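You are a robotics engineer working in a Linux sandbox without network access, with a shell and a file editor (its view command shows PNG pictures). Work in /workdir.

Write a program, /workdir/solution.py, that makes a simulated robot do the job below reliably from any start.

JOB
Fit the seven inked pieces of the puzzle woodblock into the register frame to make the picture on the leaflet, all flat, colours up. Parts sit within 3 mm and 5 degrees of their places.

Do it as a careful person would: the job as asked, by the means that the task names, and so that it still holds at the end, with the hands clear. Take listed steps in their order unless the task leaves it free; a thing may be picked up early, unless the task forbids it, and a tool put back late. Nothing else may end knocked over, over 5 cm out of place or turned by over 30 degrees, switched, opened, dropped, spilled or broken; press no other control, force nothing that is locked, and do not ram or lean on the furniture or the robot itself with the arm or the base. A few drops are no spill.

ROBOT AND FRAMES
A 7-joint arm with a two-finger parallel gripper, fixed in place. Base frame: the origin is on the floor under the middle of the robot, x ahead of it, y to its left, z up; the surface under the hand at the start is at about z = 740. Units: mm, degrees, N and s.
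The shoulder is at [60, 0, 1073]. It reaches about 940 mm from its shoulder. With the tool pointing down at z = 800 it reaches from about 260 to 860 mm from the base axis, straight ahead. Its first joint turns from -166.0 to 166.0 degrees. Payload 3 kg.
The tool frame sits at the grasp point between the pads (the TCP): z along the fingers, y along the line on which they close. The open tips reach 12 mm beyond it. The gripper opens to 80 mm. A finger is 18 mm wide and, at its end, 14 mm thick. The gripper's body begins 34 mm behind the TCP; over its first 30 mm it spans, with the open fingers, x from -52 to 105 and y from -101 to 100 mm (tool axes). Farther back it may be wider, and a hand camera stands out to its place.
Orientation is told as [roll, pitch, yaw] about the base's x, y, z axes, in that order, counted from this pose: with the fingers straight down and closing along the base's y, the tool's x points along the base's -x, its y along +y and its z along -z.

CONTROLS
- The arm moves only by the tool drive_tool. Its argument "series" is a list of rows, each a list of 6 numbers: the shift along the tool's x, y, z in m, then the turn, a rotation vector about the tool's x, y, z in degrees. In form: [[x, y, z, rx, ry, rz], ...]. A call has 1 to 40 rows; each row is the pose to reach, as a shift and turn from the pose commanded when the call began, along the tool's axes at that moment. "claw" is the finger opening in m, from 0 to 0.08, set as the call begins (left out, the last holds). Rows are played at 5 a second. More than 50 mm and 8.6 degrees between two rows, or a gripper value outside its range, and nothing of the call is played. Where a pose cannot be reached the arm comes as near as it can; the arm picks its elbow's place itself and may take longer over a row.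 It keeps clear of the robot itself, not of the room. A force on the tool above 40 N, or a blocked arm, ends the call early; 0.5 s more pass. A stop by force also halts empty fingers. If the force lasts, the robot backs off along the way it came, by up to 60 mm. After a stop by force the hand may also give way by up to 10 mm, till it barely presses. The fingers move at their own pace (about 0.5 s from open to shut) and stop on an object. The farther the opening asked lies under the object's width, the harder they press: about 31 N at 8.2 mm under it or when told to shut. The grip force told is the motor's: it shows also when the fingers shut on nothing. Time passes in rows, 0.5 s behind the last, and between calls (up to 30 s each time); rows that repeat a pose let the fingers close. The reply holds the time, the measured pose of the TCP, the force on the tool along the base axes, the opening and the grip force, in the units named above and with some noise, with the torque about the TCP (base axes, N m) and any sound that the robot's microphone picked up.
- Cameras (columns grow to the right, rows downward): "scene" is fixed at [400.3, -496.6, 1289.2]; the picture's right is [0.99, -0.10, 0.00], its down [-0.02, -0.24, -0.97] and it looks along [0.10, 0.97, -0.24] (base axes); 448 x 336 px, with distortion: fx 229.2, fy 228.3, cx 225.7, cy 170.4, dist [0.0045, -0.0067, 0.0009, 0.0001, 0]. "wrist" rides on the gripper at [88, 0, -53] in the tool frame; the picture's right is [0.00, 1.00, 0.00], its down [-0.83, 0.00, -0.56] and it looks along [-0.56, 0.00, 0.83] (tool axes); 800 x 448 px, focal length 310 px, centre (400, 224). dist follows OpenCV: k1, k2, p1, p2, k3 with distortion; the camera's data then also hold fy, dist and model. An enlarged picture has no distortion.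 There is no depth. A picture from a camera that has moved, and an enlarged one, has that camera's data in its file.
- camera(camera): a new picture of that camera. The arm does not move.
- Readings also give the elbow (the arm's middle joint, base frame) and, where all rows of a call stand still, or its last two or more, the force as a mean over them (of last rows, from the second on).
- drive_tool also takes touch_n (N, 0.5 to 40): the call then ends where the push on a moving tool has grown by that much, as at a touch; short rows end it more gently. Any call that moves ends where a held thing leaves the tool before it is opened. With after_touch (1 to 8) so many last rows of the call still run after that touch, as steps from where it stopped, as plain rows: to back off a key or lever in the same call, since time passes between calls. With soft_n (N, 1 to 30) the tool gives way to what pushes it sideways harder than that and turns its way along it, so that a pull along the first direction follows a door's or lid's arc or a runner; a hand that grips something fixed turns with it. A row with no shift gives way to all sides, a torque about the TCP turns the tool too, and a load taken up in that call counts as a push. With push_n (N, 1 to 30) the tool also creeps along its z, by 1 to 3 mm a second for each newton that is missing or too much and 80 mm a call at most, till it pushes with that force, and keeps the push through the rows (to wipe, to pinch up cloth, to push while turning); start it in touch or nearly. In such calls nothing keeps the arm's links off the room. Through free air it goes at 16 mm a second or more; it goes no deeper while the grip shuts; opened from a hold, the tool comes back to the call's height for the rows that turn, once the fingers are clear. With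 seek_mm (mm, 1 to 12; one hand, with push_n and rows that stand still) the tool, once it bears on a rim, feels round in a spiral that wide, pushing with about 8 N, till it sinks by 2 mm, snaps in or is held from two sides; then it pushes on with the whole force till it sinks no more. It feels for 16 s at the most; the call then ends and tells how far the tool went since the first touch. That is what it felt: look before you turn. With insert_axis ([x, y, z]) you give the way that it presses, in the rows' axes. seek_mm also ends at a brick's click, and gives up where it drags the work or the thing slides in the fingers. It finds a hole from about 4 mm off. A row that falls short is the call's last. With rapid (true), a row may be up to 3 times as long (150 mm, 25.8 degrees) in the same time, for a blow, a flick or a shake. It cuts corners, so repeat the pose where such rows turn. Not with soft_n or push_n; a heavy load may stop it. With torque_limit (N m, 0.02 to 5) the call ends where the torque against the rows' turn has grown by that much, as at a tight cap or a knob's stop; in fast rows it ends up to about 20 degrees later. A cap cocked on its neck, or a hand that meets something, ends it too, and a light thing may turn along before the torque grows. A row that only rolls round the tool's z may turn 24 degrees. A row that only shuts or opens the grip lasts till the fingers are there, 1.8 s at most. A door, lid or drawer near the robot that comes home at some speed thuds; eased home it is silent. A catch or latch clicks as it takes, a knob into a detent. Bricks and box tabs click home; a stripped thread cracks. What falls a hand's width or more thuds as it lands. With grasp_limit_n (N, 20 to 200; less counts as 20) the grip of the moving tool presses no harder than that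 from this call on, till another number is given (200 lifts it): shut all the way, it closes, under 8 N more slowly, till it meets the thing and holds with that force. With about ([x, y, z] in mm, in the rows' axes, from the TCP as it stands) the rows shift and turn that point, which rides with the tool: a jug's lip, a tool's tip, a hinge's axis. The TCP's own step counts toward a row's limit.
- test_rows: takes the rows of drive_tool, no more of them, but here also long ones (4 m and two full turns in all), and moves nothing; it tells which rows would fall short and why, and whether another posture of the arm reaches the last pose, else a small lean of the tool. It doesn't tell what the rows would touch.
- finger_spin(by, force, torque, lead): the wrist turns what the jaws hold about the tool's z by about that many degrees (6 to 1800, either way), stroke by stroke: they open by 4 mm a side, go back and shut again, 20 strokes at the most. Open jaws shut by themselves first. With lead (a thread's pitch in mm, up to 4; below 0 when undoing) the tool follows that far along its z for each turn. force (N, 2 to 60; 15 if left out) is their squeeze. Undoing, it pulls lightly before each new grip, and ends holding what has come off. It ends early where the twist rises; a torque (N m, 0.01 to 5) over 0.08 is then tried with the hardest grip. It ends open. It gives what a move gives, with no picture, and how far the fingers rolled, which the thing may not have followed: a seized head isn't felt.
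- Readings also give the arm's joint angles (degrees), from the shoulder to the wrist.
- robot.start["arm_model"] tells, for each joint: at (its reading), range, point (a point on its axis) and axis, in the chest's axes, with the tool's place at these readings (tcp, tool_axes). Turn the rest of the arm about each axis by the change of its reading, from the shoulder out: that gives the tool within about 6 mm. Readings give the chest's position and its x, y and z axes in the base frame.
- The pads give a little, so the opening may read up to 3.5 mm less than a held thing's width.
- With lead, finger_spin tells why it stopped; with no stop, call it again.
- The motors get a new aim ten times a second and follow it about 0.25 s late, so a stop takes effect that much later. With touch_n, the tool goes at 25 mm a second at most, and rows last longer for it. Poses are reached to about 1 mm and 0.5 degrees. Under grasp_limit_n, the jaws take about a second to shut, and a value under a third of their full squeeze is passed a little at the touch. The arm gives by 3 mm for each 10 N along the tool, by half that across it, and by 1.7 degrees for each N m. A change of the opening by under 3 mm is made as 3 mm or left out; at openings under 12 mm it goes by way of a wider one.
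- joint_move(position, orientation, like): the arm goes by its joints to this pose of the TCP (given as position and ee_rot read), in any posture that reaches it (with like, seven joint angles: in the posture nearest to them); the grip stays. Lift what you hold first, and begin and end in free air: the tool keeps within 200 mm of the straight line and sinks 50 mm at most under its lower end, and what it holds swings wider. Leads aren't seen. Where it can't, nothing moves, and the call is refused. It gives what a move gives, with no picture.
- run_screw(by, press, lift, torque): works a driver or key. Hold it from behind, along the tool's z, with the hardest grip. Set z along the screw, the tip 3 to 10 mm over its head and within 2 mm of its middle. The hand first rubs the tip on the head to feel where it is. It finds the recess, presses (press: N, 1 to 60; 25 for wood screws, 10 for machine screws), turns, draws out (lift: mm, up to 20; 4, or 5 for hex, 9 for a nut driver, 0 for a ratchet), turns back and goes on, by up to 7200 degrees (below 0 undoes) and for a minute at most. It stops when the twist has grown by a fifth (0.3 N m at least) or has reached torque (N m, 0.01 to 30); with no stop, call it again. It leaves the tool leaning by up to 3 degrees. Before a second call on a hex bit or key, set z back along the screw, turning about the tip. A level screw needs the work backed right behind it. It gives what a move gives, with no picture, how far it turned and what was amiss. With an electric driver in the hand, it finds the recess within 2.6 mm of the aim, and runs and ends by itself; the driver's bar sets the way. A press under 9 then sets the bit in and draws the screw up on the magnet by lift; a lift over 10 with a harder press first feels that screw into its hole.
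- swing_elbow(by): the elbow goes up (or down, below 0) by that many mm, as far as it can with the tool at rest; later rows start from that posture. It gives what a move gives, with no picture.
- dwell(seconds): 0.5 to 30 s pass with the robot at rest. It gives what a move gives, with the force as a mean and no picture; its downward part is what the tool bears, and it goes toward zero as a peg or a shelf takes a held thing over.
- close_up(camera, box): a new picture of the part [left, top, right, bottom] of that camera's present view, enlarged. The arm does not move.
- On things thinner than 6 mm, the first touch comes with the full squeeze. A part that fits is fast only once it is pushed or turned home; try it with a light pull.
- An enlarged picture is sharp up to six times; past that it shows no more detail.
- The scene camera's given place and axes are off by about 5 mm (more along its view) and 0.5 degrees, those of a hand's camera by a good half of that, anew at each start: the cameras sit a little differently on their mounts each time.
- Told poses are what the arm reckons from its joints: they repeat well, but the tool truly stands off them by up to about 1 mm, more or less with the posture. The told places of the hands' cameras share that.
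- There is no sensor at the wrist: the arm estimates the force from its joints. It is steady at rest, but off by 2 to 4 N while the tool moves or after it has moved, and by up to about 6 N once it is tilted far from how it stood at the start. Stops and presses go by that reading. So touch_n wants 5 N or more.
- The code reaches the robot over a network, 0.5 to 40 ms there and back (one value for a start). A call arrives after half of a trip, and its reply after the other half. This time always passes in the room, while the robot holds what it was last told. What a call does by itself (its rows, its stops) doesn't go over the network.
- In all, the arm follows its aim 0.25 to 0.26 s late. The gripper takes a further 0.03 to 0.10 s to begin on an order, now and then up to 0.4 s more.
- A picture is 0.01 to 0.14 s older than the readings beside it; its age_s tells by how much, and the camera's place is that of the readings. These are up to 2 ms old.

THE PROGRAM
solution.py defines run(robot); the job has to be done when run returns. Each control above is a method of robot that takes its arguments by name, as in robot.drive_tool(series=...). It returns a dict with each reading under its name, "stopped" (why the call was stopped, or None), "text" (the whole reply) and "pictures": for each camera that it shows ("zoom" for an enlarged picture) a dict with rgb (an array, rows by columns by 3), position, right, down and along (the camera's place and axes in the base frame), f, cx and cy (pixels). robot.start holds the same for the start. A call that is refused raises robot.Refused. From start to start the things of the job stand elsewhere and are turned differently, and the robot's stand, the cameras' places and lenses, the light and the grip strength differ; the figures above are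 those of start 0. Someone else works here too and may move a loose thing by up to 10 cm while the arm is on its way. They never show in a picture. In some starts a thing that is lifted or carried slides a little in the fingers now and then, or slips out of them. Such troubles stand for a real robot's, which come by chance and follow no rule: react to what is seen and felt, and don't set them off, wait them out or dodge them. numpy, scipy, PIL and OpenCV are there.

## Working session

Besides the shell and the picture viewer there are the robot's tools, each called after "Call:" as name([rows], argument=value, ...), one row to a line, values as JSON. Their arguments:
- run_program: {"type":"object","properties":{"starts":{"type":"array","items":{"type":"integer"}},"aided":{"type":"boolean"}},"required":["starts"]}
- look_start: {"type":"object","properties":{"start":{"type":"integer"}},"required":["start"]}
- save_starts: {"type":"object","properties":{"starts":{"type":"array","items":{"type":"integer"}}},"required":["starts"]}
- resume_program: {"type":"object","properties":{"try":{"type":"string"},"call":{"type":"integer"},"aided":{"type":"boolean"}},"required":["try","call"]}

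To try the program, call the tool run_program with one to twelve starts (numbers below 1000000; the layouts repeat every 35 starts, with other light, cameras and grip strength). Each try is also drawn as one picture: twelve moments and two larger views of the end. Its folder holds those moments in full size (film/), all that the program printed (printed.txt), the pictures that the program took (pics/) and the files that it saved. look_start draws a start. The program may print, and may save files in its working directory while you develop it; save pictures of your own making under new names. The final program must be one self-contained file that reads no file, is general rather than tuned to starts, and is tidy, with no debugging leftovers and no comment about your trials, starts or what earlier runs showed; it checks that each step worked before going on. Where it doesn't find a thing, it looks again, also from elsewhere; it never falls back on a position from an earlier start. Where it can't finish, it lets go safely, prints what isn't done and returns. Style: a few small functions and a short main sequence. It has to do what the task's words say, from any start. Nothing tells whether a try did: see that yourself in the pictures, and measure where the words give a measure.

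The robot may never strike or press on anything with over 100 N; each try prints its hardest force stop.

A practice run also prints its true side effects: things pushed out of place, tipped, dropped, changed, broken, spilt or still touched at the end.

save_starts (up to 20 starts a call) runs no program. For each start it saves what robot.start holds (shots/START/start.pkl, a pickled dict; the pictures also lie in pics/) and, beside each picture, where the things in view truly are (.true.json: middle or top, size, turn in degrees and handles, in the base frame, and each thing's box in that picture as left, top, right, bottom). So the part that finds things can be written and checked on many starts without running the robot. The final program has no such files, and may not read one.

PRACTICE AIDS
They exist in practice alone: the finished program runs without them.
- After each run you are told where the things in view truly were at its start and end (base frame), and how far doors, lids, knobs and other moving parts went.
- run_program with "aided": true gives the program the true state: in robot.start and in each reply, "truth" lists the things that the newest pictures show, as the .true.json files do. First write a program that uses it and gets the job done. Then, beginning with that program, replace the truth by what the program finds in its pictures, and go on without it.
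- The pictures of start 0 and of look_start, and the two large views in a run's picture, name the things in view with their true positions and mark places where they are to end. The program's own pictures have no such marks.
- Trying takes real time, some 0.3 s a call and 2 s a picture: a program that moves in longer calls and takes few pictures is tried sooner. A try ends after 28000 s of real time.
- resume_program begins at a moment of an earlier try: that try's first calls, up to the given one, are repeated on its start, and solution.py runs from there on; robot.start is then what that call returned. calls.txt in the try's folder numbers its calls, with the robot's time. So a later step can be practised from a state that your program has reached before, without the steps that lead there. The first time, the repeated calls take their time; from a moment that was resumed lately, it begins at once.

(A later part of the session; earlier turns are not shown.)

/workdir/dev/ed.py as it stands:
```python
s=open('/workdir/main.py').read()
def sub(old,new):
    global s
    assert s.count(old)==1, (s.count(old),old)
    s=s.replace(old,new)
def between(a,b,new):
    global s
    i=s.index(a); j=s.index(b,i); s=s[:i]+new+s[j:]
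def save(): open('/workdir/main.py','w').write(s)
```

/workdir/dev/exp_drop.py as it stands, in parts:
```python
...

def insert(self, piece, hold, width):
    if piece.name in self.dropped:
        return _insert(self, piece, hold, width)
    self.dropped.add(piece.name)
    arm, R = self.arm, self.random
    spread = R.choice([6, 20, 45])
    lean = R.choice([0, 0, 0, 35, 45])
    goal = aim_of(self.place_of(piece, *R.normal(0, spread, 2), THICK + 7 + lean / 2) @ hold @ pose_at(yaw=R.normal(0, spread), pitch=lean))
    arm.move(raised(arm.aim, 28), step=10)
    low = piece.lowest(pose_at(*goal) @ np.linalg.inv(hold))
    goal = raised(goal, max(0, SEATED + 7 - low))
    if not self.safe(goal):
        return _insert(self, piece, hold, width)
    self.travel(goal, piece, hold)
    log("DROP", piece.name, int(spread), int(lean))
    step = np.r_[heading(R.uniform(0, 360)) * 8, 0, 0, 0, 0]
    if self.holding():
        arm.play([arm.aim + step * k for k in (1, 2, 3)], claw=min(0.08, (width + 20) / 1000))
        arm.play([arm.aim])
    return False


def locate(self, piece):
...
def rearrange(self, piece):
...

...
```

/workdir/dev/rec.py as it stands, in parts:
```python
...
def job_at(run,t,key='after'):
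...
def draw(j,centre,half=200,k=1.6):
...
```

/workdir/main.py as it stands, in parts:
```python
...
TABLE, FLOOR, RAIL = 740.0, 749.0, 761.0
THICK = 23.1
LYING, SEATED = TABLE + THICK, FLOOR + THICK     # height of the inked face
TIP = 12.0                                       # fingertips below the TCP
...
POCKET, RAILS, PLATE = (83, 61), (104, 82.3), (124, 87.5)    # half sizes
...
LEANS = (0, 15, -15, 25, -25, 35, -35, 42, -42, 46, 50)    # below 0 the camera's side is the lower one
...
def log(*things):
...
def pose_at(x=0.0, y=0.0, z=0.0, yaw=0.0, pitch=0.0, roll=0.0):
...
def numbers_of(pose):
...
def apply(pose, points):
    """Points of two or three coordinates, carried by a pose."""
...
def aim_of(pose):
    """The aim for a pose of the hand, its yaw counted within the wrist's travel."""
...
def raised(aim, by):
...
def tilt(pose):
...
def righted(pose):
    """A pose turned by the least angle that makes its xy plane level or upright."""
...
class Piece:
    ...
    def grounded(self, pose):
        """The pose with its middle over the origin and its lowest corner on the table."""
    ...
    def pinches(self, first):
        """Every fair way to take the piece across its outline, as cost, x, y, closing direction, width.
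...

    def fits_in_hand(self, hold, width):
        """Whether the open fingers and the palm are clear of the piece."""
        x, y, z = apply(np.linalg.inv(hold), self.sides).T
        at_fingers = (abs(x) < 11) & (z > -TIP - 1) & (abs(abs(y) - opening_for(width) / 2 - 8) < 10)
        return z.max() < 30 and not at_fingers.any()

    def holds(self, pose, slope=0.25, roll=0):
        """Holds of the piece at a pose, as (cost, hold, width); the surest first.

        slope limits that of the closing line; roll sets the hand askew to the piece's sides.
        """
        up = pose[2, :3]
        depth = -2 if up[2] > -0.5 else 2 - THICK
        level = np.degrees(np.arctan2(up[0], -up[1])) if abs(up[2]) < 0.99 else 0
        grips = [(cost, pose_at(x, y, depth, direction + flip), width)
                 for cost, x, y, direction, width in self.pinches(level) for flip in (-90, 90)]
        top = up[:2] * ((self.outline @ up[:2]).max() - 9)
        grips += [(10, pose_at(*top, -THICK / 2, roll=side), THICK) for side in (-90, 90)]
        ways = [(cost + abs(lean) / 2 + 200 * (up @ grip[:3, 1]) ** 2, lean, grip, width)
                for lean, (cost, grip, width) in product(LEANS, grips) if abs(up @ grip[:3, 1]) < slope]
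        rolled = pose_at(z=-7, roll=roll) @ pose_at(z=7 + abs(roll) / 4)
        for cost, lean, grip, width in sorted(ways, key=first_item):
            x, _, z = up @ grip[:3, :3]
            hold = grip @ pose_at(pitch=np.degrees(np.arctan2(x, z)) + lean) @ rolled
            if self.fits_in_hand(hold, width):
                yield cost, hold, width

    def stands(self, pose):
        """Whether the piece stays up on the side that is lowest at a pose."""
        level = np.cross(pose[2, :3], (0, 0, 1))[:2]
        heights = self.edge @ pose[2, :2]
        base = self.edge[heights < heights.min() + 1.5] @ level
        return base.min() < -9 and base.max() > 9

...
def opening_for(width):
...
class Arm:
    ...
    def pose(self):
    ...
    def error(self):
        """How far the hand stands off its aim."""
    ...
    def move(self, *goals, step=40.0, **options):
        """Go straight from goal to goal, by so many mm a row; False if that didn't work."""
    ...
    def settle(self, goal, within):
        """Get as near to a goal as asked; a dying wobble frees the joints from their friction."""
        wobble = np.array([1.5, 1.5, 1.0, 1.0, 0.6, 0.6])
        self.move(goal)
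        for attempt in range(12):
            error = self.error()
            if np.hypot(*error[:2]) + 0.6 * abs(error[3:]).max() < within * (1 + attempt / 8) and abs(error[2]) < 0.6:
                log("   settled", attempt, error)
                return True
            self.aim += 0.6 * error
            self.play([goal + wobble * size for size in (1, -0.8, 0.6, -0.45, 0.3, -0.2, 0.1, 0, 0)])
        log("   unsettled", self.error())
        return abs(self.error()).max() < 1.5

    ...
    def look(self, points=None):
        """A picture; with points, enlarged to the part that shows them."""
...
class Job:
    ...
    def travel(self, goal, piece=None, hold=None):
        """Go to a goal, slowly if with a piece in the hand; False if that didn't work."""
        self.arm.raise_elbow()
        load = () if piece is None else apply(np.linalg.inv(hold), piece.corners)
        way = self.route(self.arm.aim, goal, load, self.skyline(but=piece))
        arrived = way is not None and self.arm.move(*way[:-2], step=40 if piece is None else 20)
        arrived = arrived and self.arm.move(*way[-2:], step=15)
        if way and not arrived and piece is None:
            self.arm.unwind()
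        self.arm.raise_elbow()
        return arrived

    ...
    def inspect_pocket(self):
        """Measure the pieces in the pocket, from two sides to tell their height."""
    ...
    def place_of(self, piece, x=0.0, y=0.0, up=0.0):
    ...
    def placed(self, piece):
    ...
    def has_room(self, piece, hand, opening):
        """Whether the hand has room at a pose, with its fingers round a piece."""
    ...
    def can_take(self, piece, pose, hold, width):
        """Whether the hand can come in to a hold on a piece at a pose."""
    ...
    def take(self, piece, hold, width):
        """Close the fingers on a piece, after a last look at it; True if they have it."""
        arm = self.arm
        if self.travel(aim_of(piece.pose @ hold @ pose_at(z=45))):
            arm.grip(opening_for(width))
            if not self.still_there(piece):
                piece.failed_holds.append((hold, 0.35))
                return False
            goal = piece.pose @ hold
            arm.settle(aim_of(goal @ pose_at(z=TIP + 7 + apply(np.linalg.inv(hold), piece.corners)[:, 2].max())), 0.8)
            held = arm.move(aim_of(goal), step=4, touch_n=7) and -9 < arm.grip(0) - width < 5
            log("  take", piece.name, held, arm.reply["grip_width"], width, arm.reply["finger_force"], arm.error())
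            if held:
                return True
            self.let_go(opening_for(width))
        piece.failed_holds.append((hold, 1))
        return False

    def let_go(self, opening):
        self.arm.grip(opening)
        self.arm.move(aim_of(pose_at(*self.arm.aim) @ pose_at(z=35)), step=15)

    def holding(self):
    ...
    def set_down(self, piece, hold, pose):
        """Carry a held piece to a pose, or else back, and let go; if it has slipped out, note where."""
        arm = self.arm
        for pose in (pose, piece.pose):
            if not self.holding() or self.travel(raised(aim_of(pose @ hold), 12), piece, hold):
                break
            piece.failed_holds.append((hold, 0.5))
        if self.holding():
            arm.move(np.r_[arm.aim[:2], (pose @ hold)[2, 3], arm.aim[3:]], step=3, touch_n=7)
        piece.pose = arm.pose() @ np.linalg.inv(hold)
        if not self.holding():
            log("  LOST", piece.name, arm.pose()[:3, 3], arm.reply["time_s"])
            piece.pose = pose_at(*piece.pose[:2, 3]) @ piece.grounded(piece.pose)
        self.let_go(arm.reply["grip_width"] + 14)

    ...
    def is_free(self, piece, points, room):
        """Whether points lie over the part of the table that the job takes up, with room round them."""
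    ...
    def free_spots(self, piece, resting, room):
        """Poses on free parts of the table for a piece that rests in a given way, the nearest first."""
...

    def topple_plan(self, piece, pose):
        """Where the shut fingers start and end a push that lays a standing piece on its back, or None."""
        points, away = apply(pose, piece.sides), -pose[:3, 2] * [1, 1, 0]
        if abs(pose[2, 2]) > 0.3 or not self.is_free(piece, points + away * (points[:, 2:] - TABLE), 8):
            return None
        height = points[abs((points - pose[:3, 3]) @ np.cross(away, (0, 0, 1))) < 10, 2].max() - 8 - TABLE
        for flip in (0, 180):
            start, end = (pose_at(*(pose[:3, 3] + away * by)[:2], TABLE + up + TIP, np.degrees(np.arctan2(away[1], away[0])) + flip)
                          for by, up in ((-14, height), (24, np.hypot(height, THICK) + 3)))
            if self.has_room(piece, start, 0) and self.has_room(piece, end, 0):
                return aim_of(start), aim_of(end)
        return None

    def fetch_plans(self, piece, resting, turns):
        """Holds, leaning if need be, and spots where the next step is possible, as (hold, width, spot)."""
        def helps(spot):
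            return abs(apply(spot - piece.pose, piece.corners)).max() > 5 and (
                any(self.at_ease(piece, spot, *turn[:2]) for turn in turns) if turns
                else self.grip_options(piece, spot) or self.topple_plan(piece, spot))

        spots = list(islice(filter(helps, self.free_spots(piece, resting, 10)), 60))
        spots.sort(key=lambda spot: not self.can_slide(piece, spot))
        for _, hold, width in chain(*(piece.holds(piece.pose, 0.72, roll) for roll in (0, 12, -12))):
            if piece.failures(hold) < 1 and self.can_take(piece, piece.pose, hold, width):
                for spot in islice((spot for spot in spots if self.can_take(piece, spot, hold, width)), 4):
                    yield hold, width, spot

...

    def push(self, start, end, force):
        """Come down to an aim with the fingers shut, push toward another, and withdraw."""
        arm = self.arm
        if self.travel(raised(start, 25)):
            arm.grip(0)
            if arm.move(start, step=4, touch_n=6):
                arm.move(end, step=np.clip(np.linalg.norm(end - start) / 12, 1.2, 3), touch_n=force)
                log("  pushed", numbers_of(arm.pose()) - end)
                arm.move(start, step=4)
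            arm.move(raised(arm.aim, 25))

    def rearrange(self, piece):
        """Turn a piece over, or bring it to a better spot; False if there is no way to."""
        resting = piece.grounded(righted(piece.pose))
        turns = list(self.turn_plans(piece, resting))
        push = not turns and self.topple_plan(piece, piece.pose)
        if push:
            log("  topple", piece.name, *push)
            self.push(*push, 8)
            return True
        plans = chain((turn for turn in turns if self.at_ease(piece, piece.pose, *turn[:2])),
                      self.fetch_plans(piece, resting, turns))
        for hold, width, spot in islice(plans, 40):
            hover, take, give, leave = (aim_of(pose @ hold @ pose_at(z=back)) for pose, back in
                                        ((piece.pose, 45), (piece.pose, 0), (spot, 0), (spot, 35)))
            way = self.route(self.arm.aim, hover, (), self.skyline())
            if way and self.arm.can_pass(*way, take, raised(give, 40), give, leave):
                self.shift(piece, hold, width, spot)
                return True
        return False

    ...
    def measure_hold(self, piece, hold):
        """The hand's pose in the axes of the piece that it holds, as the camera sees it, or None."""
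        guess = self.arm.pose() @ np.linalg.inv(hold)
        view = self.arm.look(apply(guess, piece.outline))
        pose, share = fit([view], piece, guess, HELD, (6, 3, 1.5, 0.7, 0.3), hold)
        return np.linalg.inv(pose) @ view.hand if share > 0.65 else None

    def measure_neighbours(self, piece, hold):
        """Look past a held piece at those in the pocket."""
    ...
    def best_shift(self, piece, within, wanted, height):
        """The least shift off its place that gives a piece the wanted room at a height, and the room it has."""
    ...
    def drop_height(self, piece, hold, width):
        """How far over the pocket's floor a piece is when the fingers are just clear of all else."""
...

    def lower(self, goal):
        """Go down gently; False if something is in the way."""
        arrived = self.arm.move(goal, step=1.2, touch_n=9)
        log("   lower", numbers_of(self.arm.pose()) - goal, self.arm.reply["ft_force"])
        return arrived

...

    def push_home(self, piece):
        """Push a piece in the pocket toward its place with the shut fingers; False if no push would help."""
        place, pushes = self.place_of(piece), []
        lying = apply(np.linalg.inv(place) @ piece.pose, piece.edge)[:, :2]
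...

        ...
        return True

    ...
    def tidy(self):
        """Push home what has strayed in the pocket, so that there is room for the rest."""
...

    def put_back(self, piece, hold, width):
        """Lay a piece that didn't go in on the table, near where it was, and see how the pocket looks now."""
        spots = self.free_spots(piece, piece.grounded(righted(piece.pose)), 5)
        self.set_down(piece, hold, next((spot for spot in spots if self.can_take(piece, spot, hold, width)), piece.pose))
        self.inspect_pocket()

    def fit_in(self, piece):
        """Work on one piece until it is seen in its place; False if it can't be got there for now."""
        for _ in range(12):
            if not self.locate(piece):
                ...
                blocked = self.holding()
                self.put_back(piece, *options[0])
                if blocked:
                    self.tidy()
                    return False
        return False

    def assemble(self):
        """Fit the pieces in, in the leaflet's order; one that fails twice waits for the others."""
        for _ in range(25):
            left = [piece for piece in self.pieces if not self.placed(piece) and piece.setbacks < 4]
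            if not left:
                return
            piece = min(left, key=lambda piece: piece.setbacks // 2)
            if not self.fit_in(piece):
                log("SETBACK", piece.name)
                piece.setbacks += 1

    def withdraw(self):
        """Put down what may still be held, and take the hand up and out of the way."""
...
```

```bash
cd /workdir && python3 - <<'EOF'
exec(open('dev/ed.py').read())
between('    def fits_in_hand(self','    def stands(','''    def fits_in_hand(self, hold, width):
        """Whether the pads get at the piece, while the open fingers and the palm are clear of it."""
        x, y, z = apply(np.linalg.inv(hold), self.sides).T
        at_pads = (abs(x) < 9) & (z > 3 - TIP)
        at_fingers = (abs(x) < 11) & (z > -TIP - 1) & (abs(abs(y) - opening_for(width) / 2 - 8) < 10)
        return z.max() < 30 and not at_fingers.any() and at_pads.any() and np.ptp(y[at_pads]) > width - 5

    def holds(self, pose, slope=0.25, roll=0, back=0):
        """Holds of the piece at a pose, as (cost, hold, width); the surest first.

        slope limits that of the closing line; roll sets the hand askew to the piece's sides; back draws it back.
        """
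        up = pose[2, :3]
        depth = -2 if up[2] > -0.5 else 2 - THICK
        level = np.degrees(np.arctan2(up[0], -up[1])) if abs(up[2]) < 0.99 else 0
        grips = [(cost, pose_at(x, y, depth, direction + flip), width)
                 for cost, x, y, direction, width in self.pinches(level) for flip in (-90, 90)]
        top = (self.outline @ up[:2]).max()
        grips += [(20 - under, pose_at(*up[:2] * (top - under), -THICK / 2, roll=side), THICK)
                  for under in (9, 2) for side in (-90, 90)]
        ways = [(cost + abs(lean) / 2 + 200 * (up @ grip[:3, 1]) ** 2, lean, grip, width)
                for lean, (cost, grip, width) in product(LEANS, grips) if abs(up @ grip[:3, 1]) < slope]
        offset = pose_at(z=-7, roll=roll) @ pose_at(z=7 + back)
        for cost, lean, grip, width in sorted(ways, key=first_item):
            x, _, z = up @ grip[:3, :3]
            hold = grip @ pose_at(pitch=np.degrees(np.arctan2(x, z)) + lean) @ offset
            if self.fits_in_hand(hold, width):
                yield cost, hold, width

''')
sub('''        for _, hold, width in chain(*(piece.holds(piece.pose, 0.72, roll) for roll in (0, 12, -12))):
''','''        manners = ((0, 0), (0, 6), (12, 3), (-12, 3), (0, 9))
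        for _, hold, width in chain(*(piece.holds(piece.pose, 0.72, roll, back) for roll, back in manners)):
''')
between('    def topple_plan(self','    def fetch_plans','''    def topple_plan(self, piece, pose):
        """Where the open hand starts and ends a rising push of one pad that lays a piece on its back, or None."""
        points, away = apply(pose, piece.sides), -pose[:3, 2] * [1, 1, 0]
        if abs(pose[2, 2]) > 0.3 or not self.is_free(piece, points + away * (points[:, 2:] - TABLE), 8):
            return None
        height = points[abs((points - pose[:3, 3]) @ np.cross(away, (0, 0, 1))) < 7, 2].max() - 7 - TABLE
        for yaw in np.degrees(np.arctan2(away[1], away[0])) + np.array([-90, 90]):
            start, end = (pose_at(*(pose[:3, 3] + away * by)[:2], TABLE + up + TIP, yaw)
                          for by, up in ((35, height), (72, np.hypot(height, THICK) + 4)))
            if self.has_room(piece, start, 80) and self.has_room(piece, end, 80):
                return aim_of(start), aim_of(end)
        return None

''')
sub('''    def push(self, start, end, force):
        """Come down to an aim with the fingers shut, push toward another, and withdraw."""''','''    def push(self, start, end, force, opening=0):
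        """Come down to an aim, push toward another, and withdraw."""''')
sub('''            arm.grip(0)
            if arm.move(start''','''            arm.grip(opening)
            if arm.move(start''')
sub('self.push(*push, 8)','self.push(*push, 8, opening=80)')
sub('self.arm.move(*way[-2:], step=15)','self.arm.move(*way[-2:], step=10)')
sub('''        self.move(goal)
        for attempt in range(12):''','''        if not self.move(goal, step=5, touch_n=10):
            return False
        for attempt in range(12):''')
sub('''        log("   unsettled", self.error())
        return abs(self.error()).max() < 1.5''','''        log("   unsettled", self.error())
        return abs(self.error()).max() < 2.5''')
sub('''            arm.settle(aim_of(goal @ pose_at(z=TIP + 7 + apply(np.linalg.inv(hold), piece.corners)[:, 2].max())), 0.8)
            held = arm.move(aim_of(goal), step=4, touch_n=7) and -9 < arm.grip(0) - width < 5
''','''            near = goal @ pose_at(z=TIP + 7 + apply(np.linalg.inv(hold), piece.corners)[:, 2].max())
            held = (arm.settle(aim_of(near), 0.8) and arm.move(aim_of(goal), step=4, touch_n=7)
                    and -9 < arm.grip(0) - width < 5)
''')
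between('    def insert(self','    def push_home','''    def line_up(self, piece, hold, width):
        """Bring a held piece just over the pocket, clear of its neighbours; its hold and its shift then, or None."""
        hold = self.measure_hold(piece, hold)
        for _ in range(3):
            if hold is None or tilt(hold) > 12 or self.drop_height(piece, hold, width) > 11:
                break
            log("  hold", numbers_of(hold))
            self.measure_neighbours(piece, hold)
            entry, room = self.best_shift(piece, 7, 2 + piece.setbacks / 2, SEATED - 3)
            if room < -1.5 or not self.arm.settle(aim_of(self.place_of(piece, *entry, THICK + 3) @ hold), 0.3):
                break
            before, hold = hold, self.measure_hold(piece, hold)
            if hold is not None:
                slid = abs(apply(before @ np.linalg.inv(hold), piece.corners) - piece.corners)[:, :2].max()
                log("   slid", float(slid))
                if slid < 1:
                    return before, entry
        return None

    def insert(self, piece, hold, width):
        """Lift a held piece, set it into its place and let go; False if it is still held or was lost.

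        It enters beside its place and moves over before it meets the rails.
        There it keeps off the walls, which don't give way as its neighbours do.
        """
        def aim(shift, up):
            return aim_of(self.place_of(piece, *shift, up) @ hold)

        arm = self.arm
        lined_up = (arm.move(raised(arm.aim, 28), step=10) and self.travel(aim((0, 0), THICK + 7), piece, hold)
                    and self.line_up(piece, hold, width))
        if not lined_up:
            return False
        hold, entry = lined_up
        walls = (piece.outline + piece.home) / POCKET
        rest = (0.7 + 0.2 * piece.setbacks) * ((walls.min(0) < -0.99) * 1 - (walls.max(0) > 0.99))
        if piece.name == "sun":
            rest = self.best_shift(piece, 2, 0.4, RAIL - 3)[0]
        if self.lower(aim(entry, THICK - 6)) and self.lower(aim(rest, THICK - 8), 6):
            arm.aim[:2] += 0.7 * np.clip(arm.error()[:2], -0.8, 0.8)
            down = self.lower(aim(rest, self.drop_height(piece, hold, width)))
            if down or self.holding() and arm.pose()[2, 3] < aim(rest, 3)[2]:
                piece.pose = self.place_of(piece)
                self.let_go(width + 6)
                return True
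        arm.move(raised(arm.aim, max(aim(rest, THICK - 8)[2] - arm.aim[2], 0)), aim(entry, THICK + 7), step=3)
        return False

''')
sub('''    def lower(self, goal):
        """Go down gently; False if something is in the way."""
        arrived = self.arm.move(goal, step=1.2, touch_n=9)''','''    def lower(self, goal, force=9):
        """Go down gently; False if something is in the way."""
        arrived = self.arm.move(goal, step=1.2, touch_n=force)''')
sub('''        guess = self.arm.pose() @ np.linalg.inv(hold)
        view = self.arm.look(apply(guess, piece.outline))''','''        if not self.holding():
            return None
        guess = self.arm.pose() @ np.linalg.inv(hold)
        view = self.arm.look(apply(guess, piece.outline))''')
between('    def put_back(self','    def fit_in','''    def put_back(self, piece, hold, width):
        """Lay a piece that didn't go in on the table, going high over whatever it may have upset."""
        spots = self.free_spots(piece, piece.grounded(righted(piece.pose)), 5)
        spot = next((spot for spot in spots if self.can_take(piece, spot, hold, width)), piece.pose)
        if self.holding() and self.arm.move(raised(self.arm.aim, 40), step=8):
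            self.travel(raised(aim_of(spot @ hold), 75), piece, hold)
        self.set_down(piece, hold, spot)

''')
sub('''                self.put_back(piece, *options[0])
                if blocked:
                    self.tidy()
''','''                self.put_back(piece, *options[0])
                self.inspect_pocket()
                if blocked:
                    self.locate(piece)
                    self.tidy()
''')
between('    def assemble(self','            if not self.fit_in(piece)','''    def assemble(self):
        """Fit the pieces in, in the leaflet's order.

        One that has come to lie on others goes first; one that has failed twice waits for the rest.
        """
        for _ in range(25):
            left = [piece for piece in self.pieces if not self.placed(piece) and piece.setbacks < 4]
            if not left:
                return
            piece = min(left, key=lambda piece: (piece.setbacks // 2, not (piece.seen and piece.top() > SEATED + 5)))
''')
save()
EOF
python3 - <<'EOF'
import sys; sys.path.insert(0,'/workdir/dev')
from rec import *
for run,t in (('028_start5',135),('028_start5',189),('028_start10',211),('028_start0',992),('028_start0',1027),('028_start0',1120),('028_start16',298)):
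    j,p,r=job_at(run,t); t0=time.time(); print(run,p.name, j.rearrange(p), round(time.time()-t0,1))
ims=[]
for run,t in (('028_start0',992),('028_start0',1027),('028_start16',298)):
    j,p,r=job_at(run,t); ims.append(draw(j,p.pose[:3,3],200,1.2))
Image.fromarray(np.hstack(ims)).save('dev/v.png')
EOF
```

```text
shift hull [381.5, -574.4, 775.3, -132.4, -0.0, 0.3] [283.1, -489.6, 765.5, -87.4, 0.0, -0.0] 23.1 0.0
028_start5 hull True 1.0
shift hull [376.5, -559.1, 776.4, -148.9, 0.0, -0.0] [277.6, -474.6, 767.5, -58.9, 0.0, 0.0] 23.1 0.0
028_start5 hull True 5.2Traceback (most recent call last):
  File "<stdin>", line 4, in <module>
  File "/workdir/main.py", line 1213, in rearrange
    self.push(*push, 8, opening=80)
    ~~~~~~~~~^^^^^^^^^^^^^^^^^^^^^^
TypeError: job_at.<locals>.<lambda>() got an unexpected keyword argument 'opening'
```

View /workdir/dev/v.png

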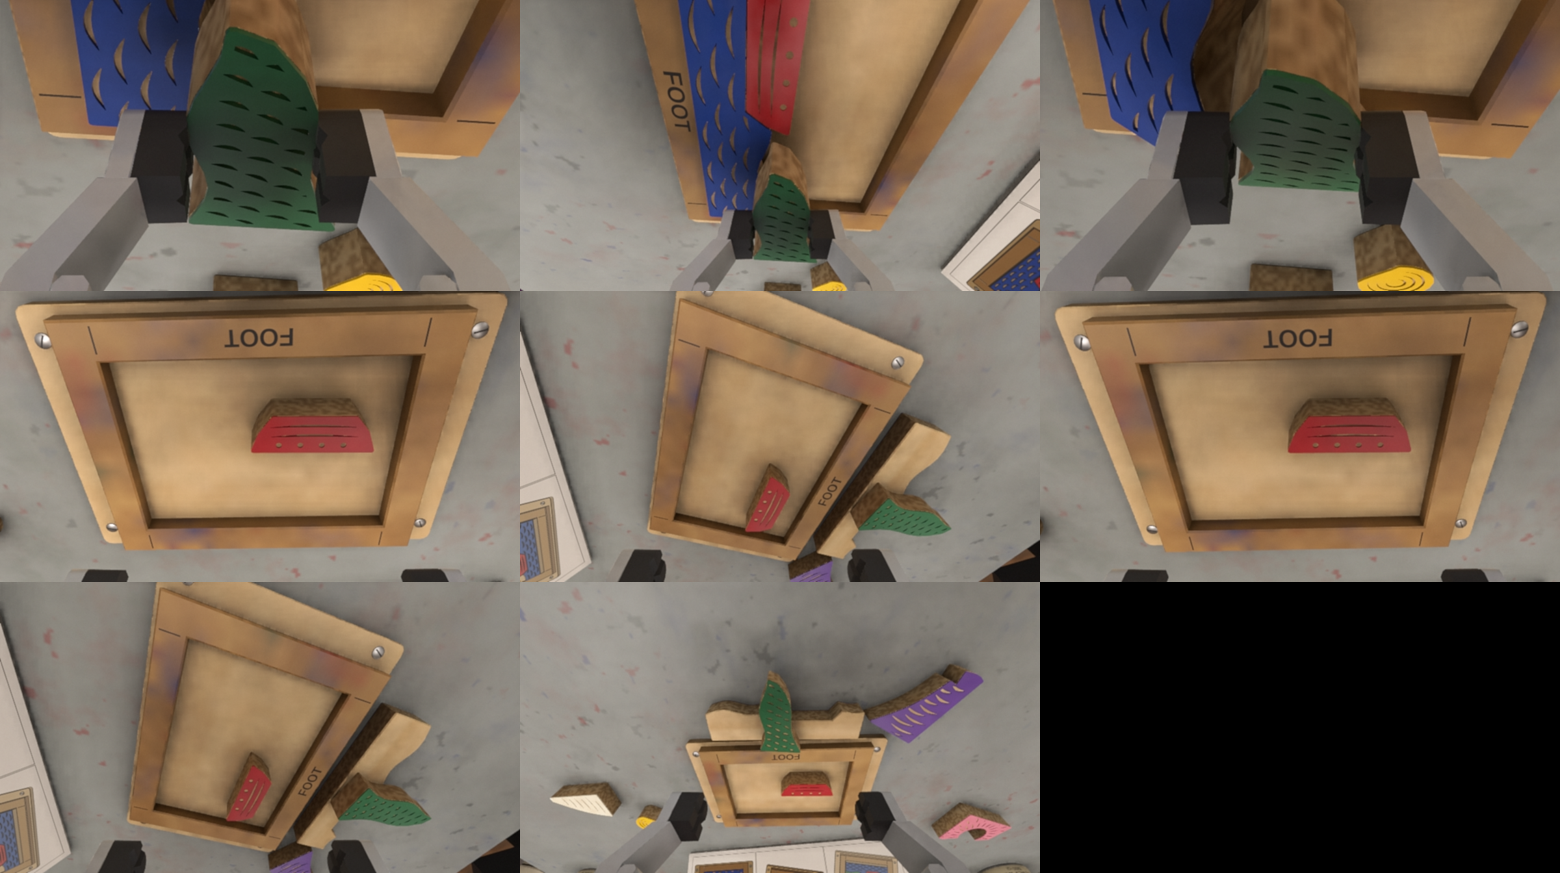

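```bash
cd /workdir && ls && ls dev && wc -l main.py && cat dev/mk.sh
```

```text
dev
main.py
pics
runs
shots
solution.py
start0
assem.pkl
assem.py
ba2.py
ba3.py
ba4.py
ba_frame.py
base.py
body.py
brief.sh
c67.py
case67
cover.py
ed.py
edges.py
ev.sh
exp_drop.py
exp_flip.py
exp_nudge.py
exp_release.py
exp_rows.py
exp_scale.py
exp_unwind.py
far.py
grips.py
he25.pkl
m0.png
m1.png
m2.png
main_v17.py
main_v19.py
main_v20.py
main_v23.py
main_v24.py
main_v27.py
meas_frame.py
mk.sh
mont.py
mosaic.py
outl.pkl
outl.py
ov.py
poly.pkl
polyfit.py
reach.py
rec.py
rescale.py
show.sh
stats.py
survey_prog.py
t1.py
t2.py
t3.py
t4.py
t5.py
test_survey.py
tex.py
tools.py
v.png
v2.png
1448 main.py
#!/bin/sh
# builds solution.py from main.py, with an optional experiment appended
cd /workdir
if [ -n "$1" ]; then cat main.py dev/$1.py > solution.py; else cp main.py solution.py; fi
```

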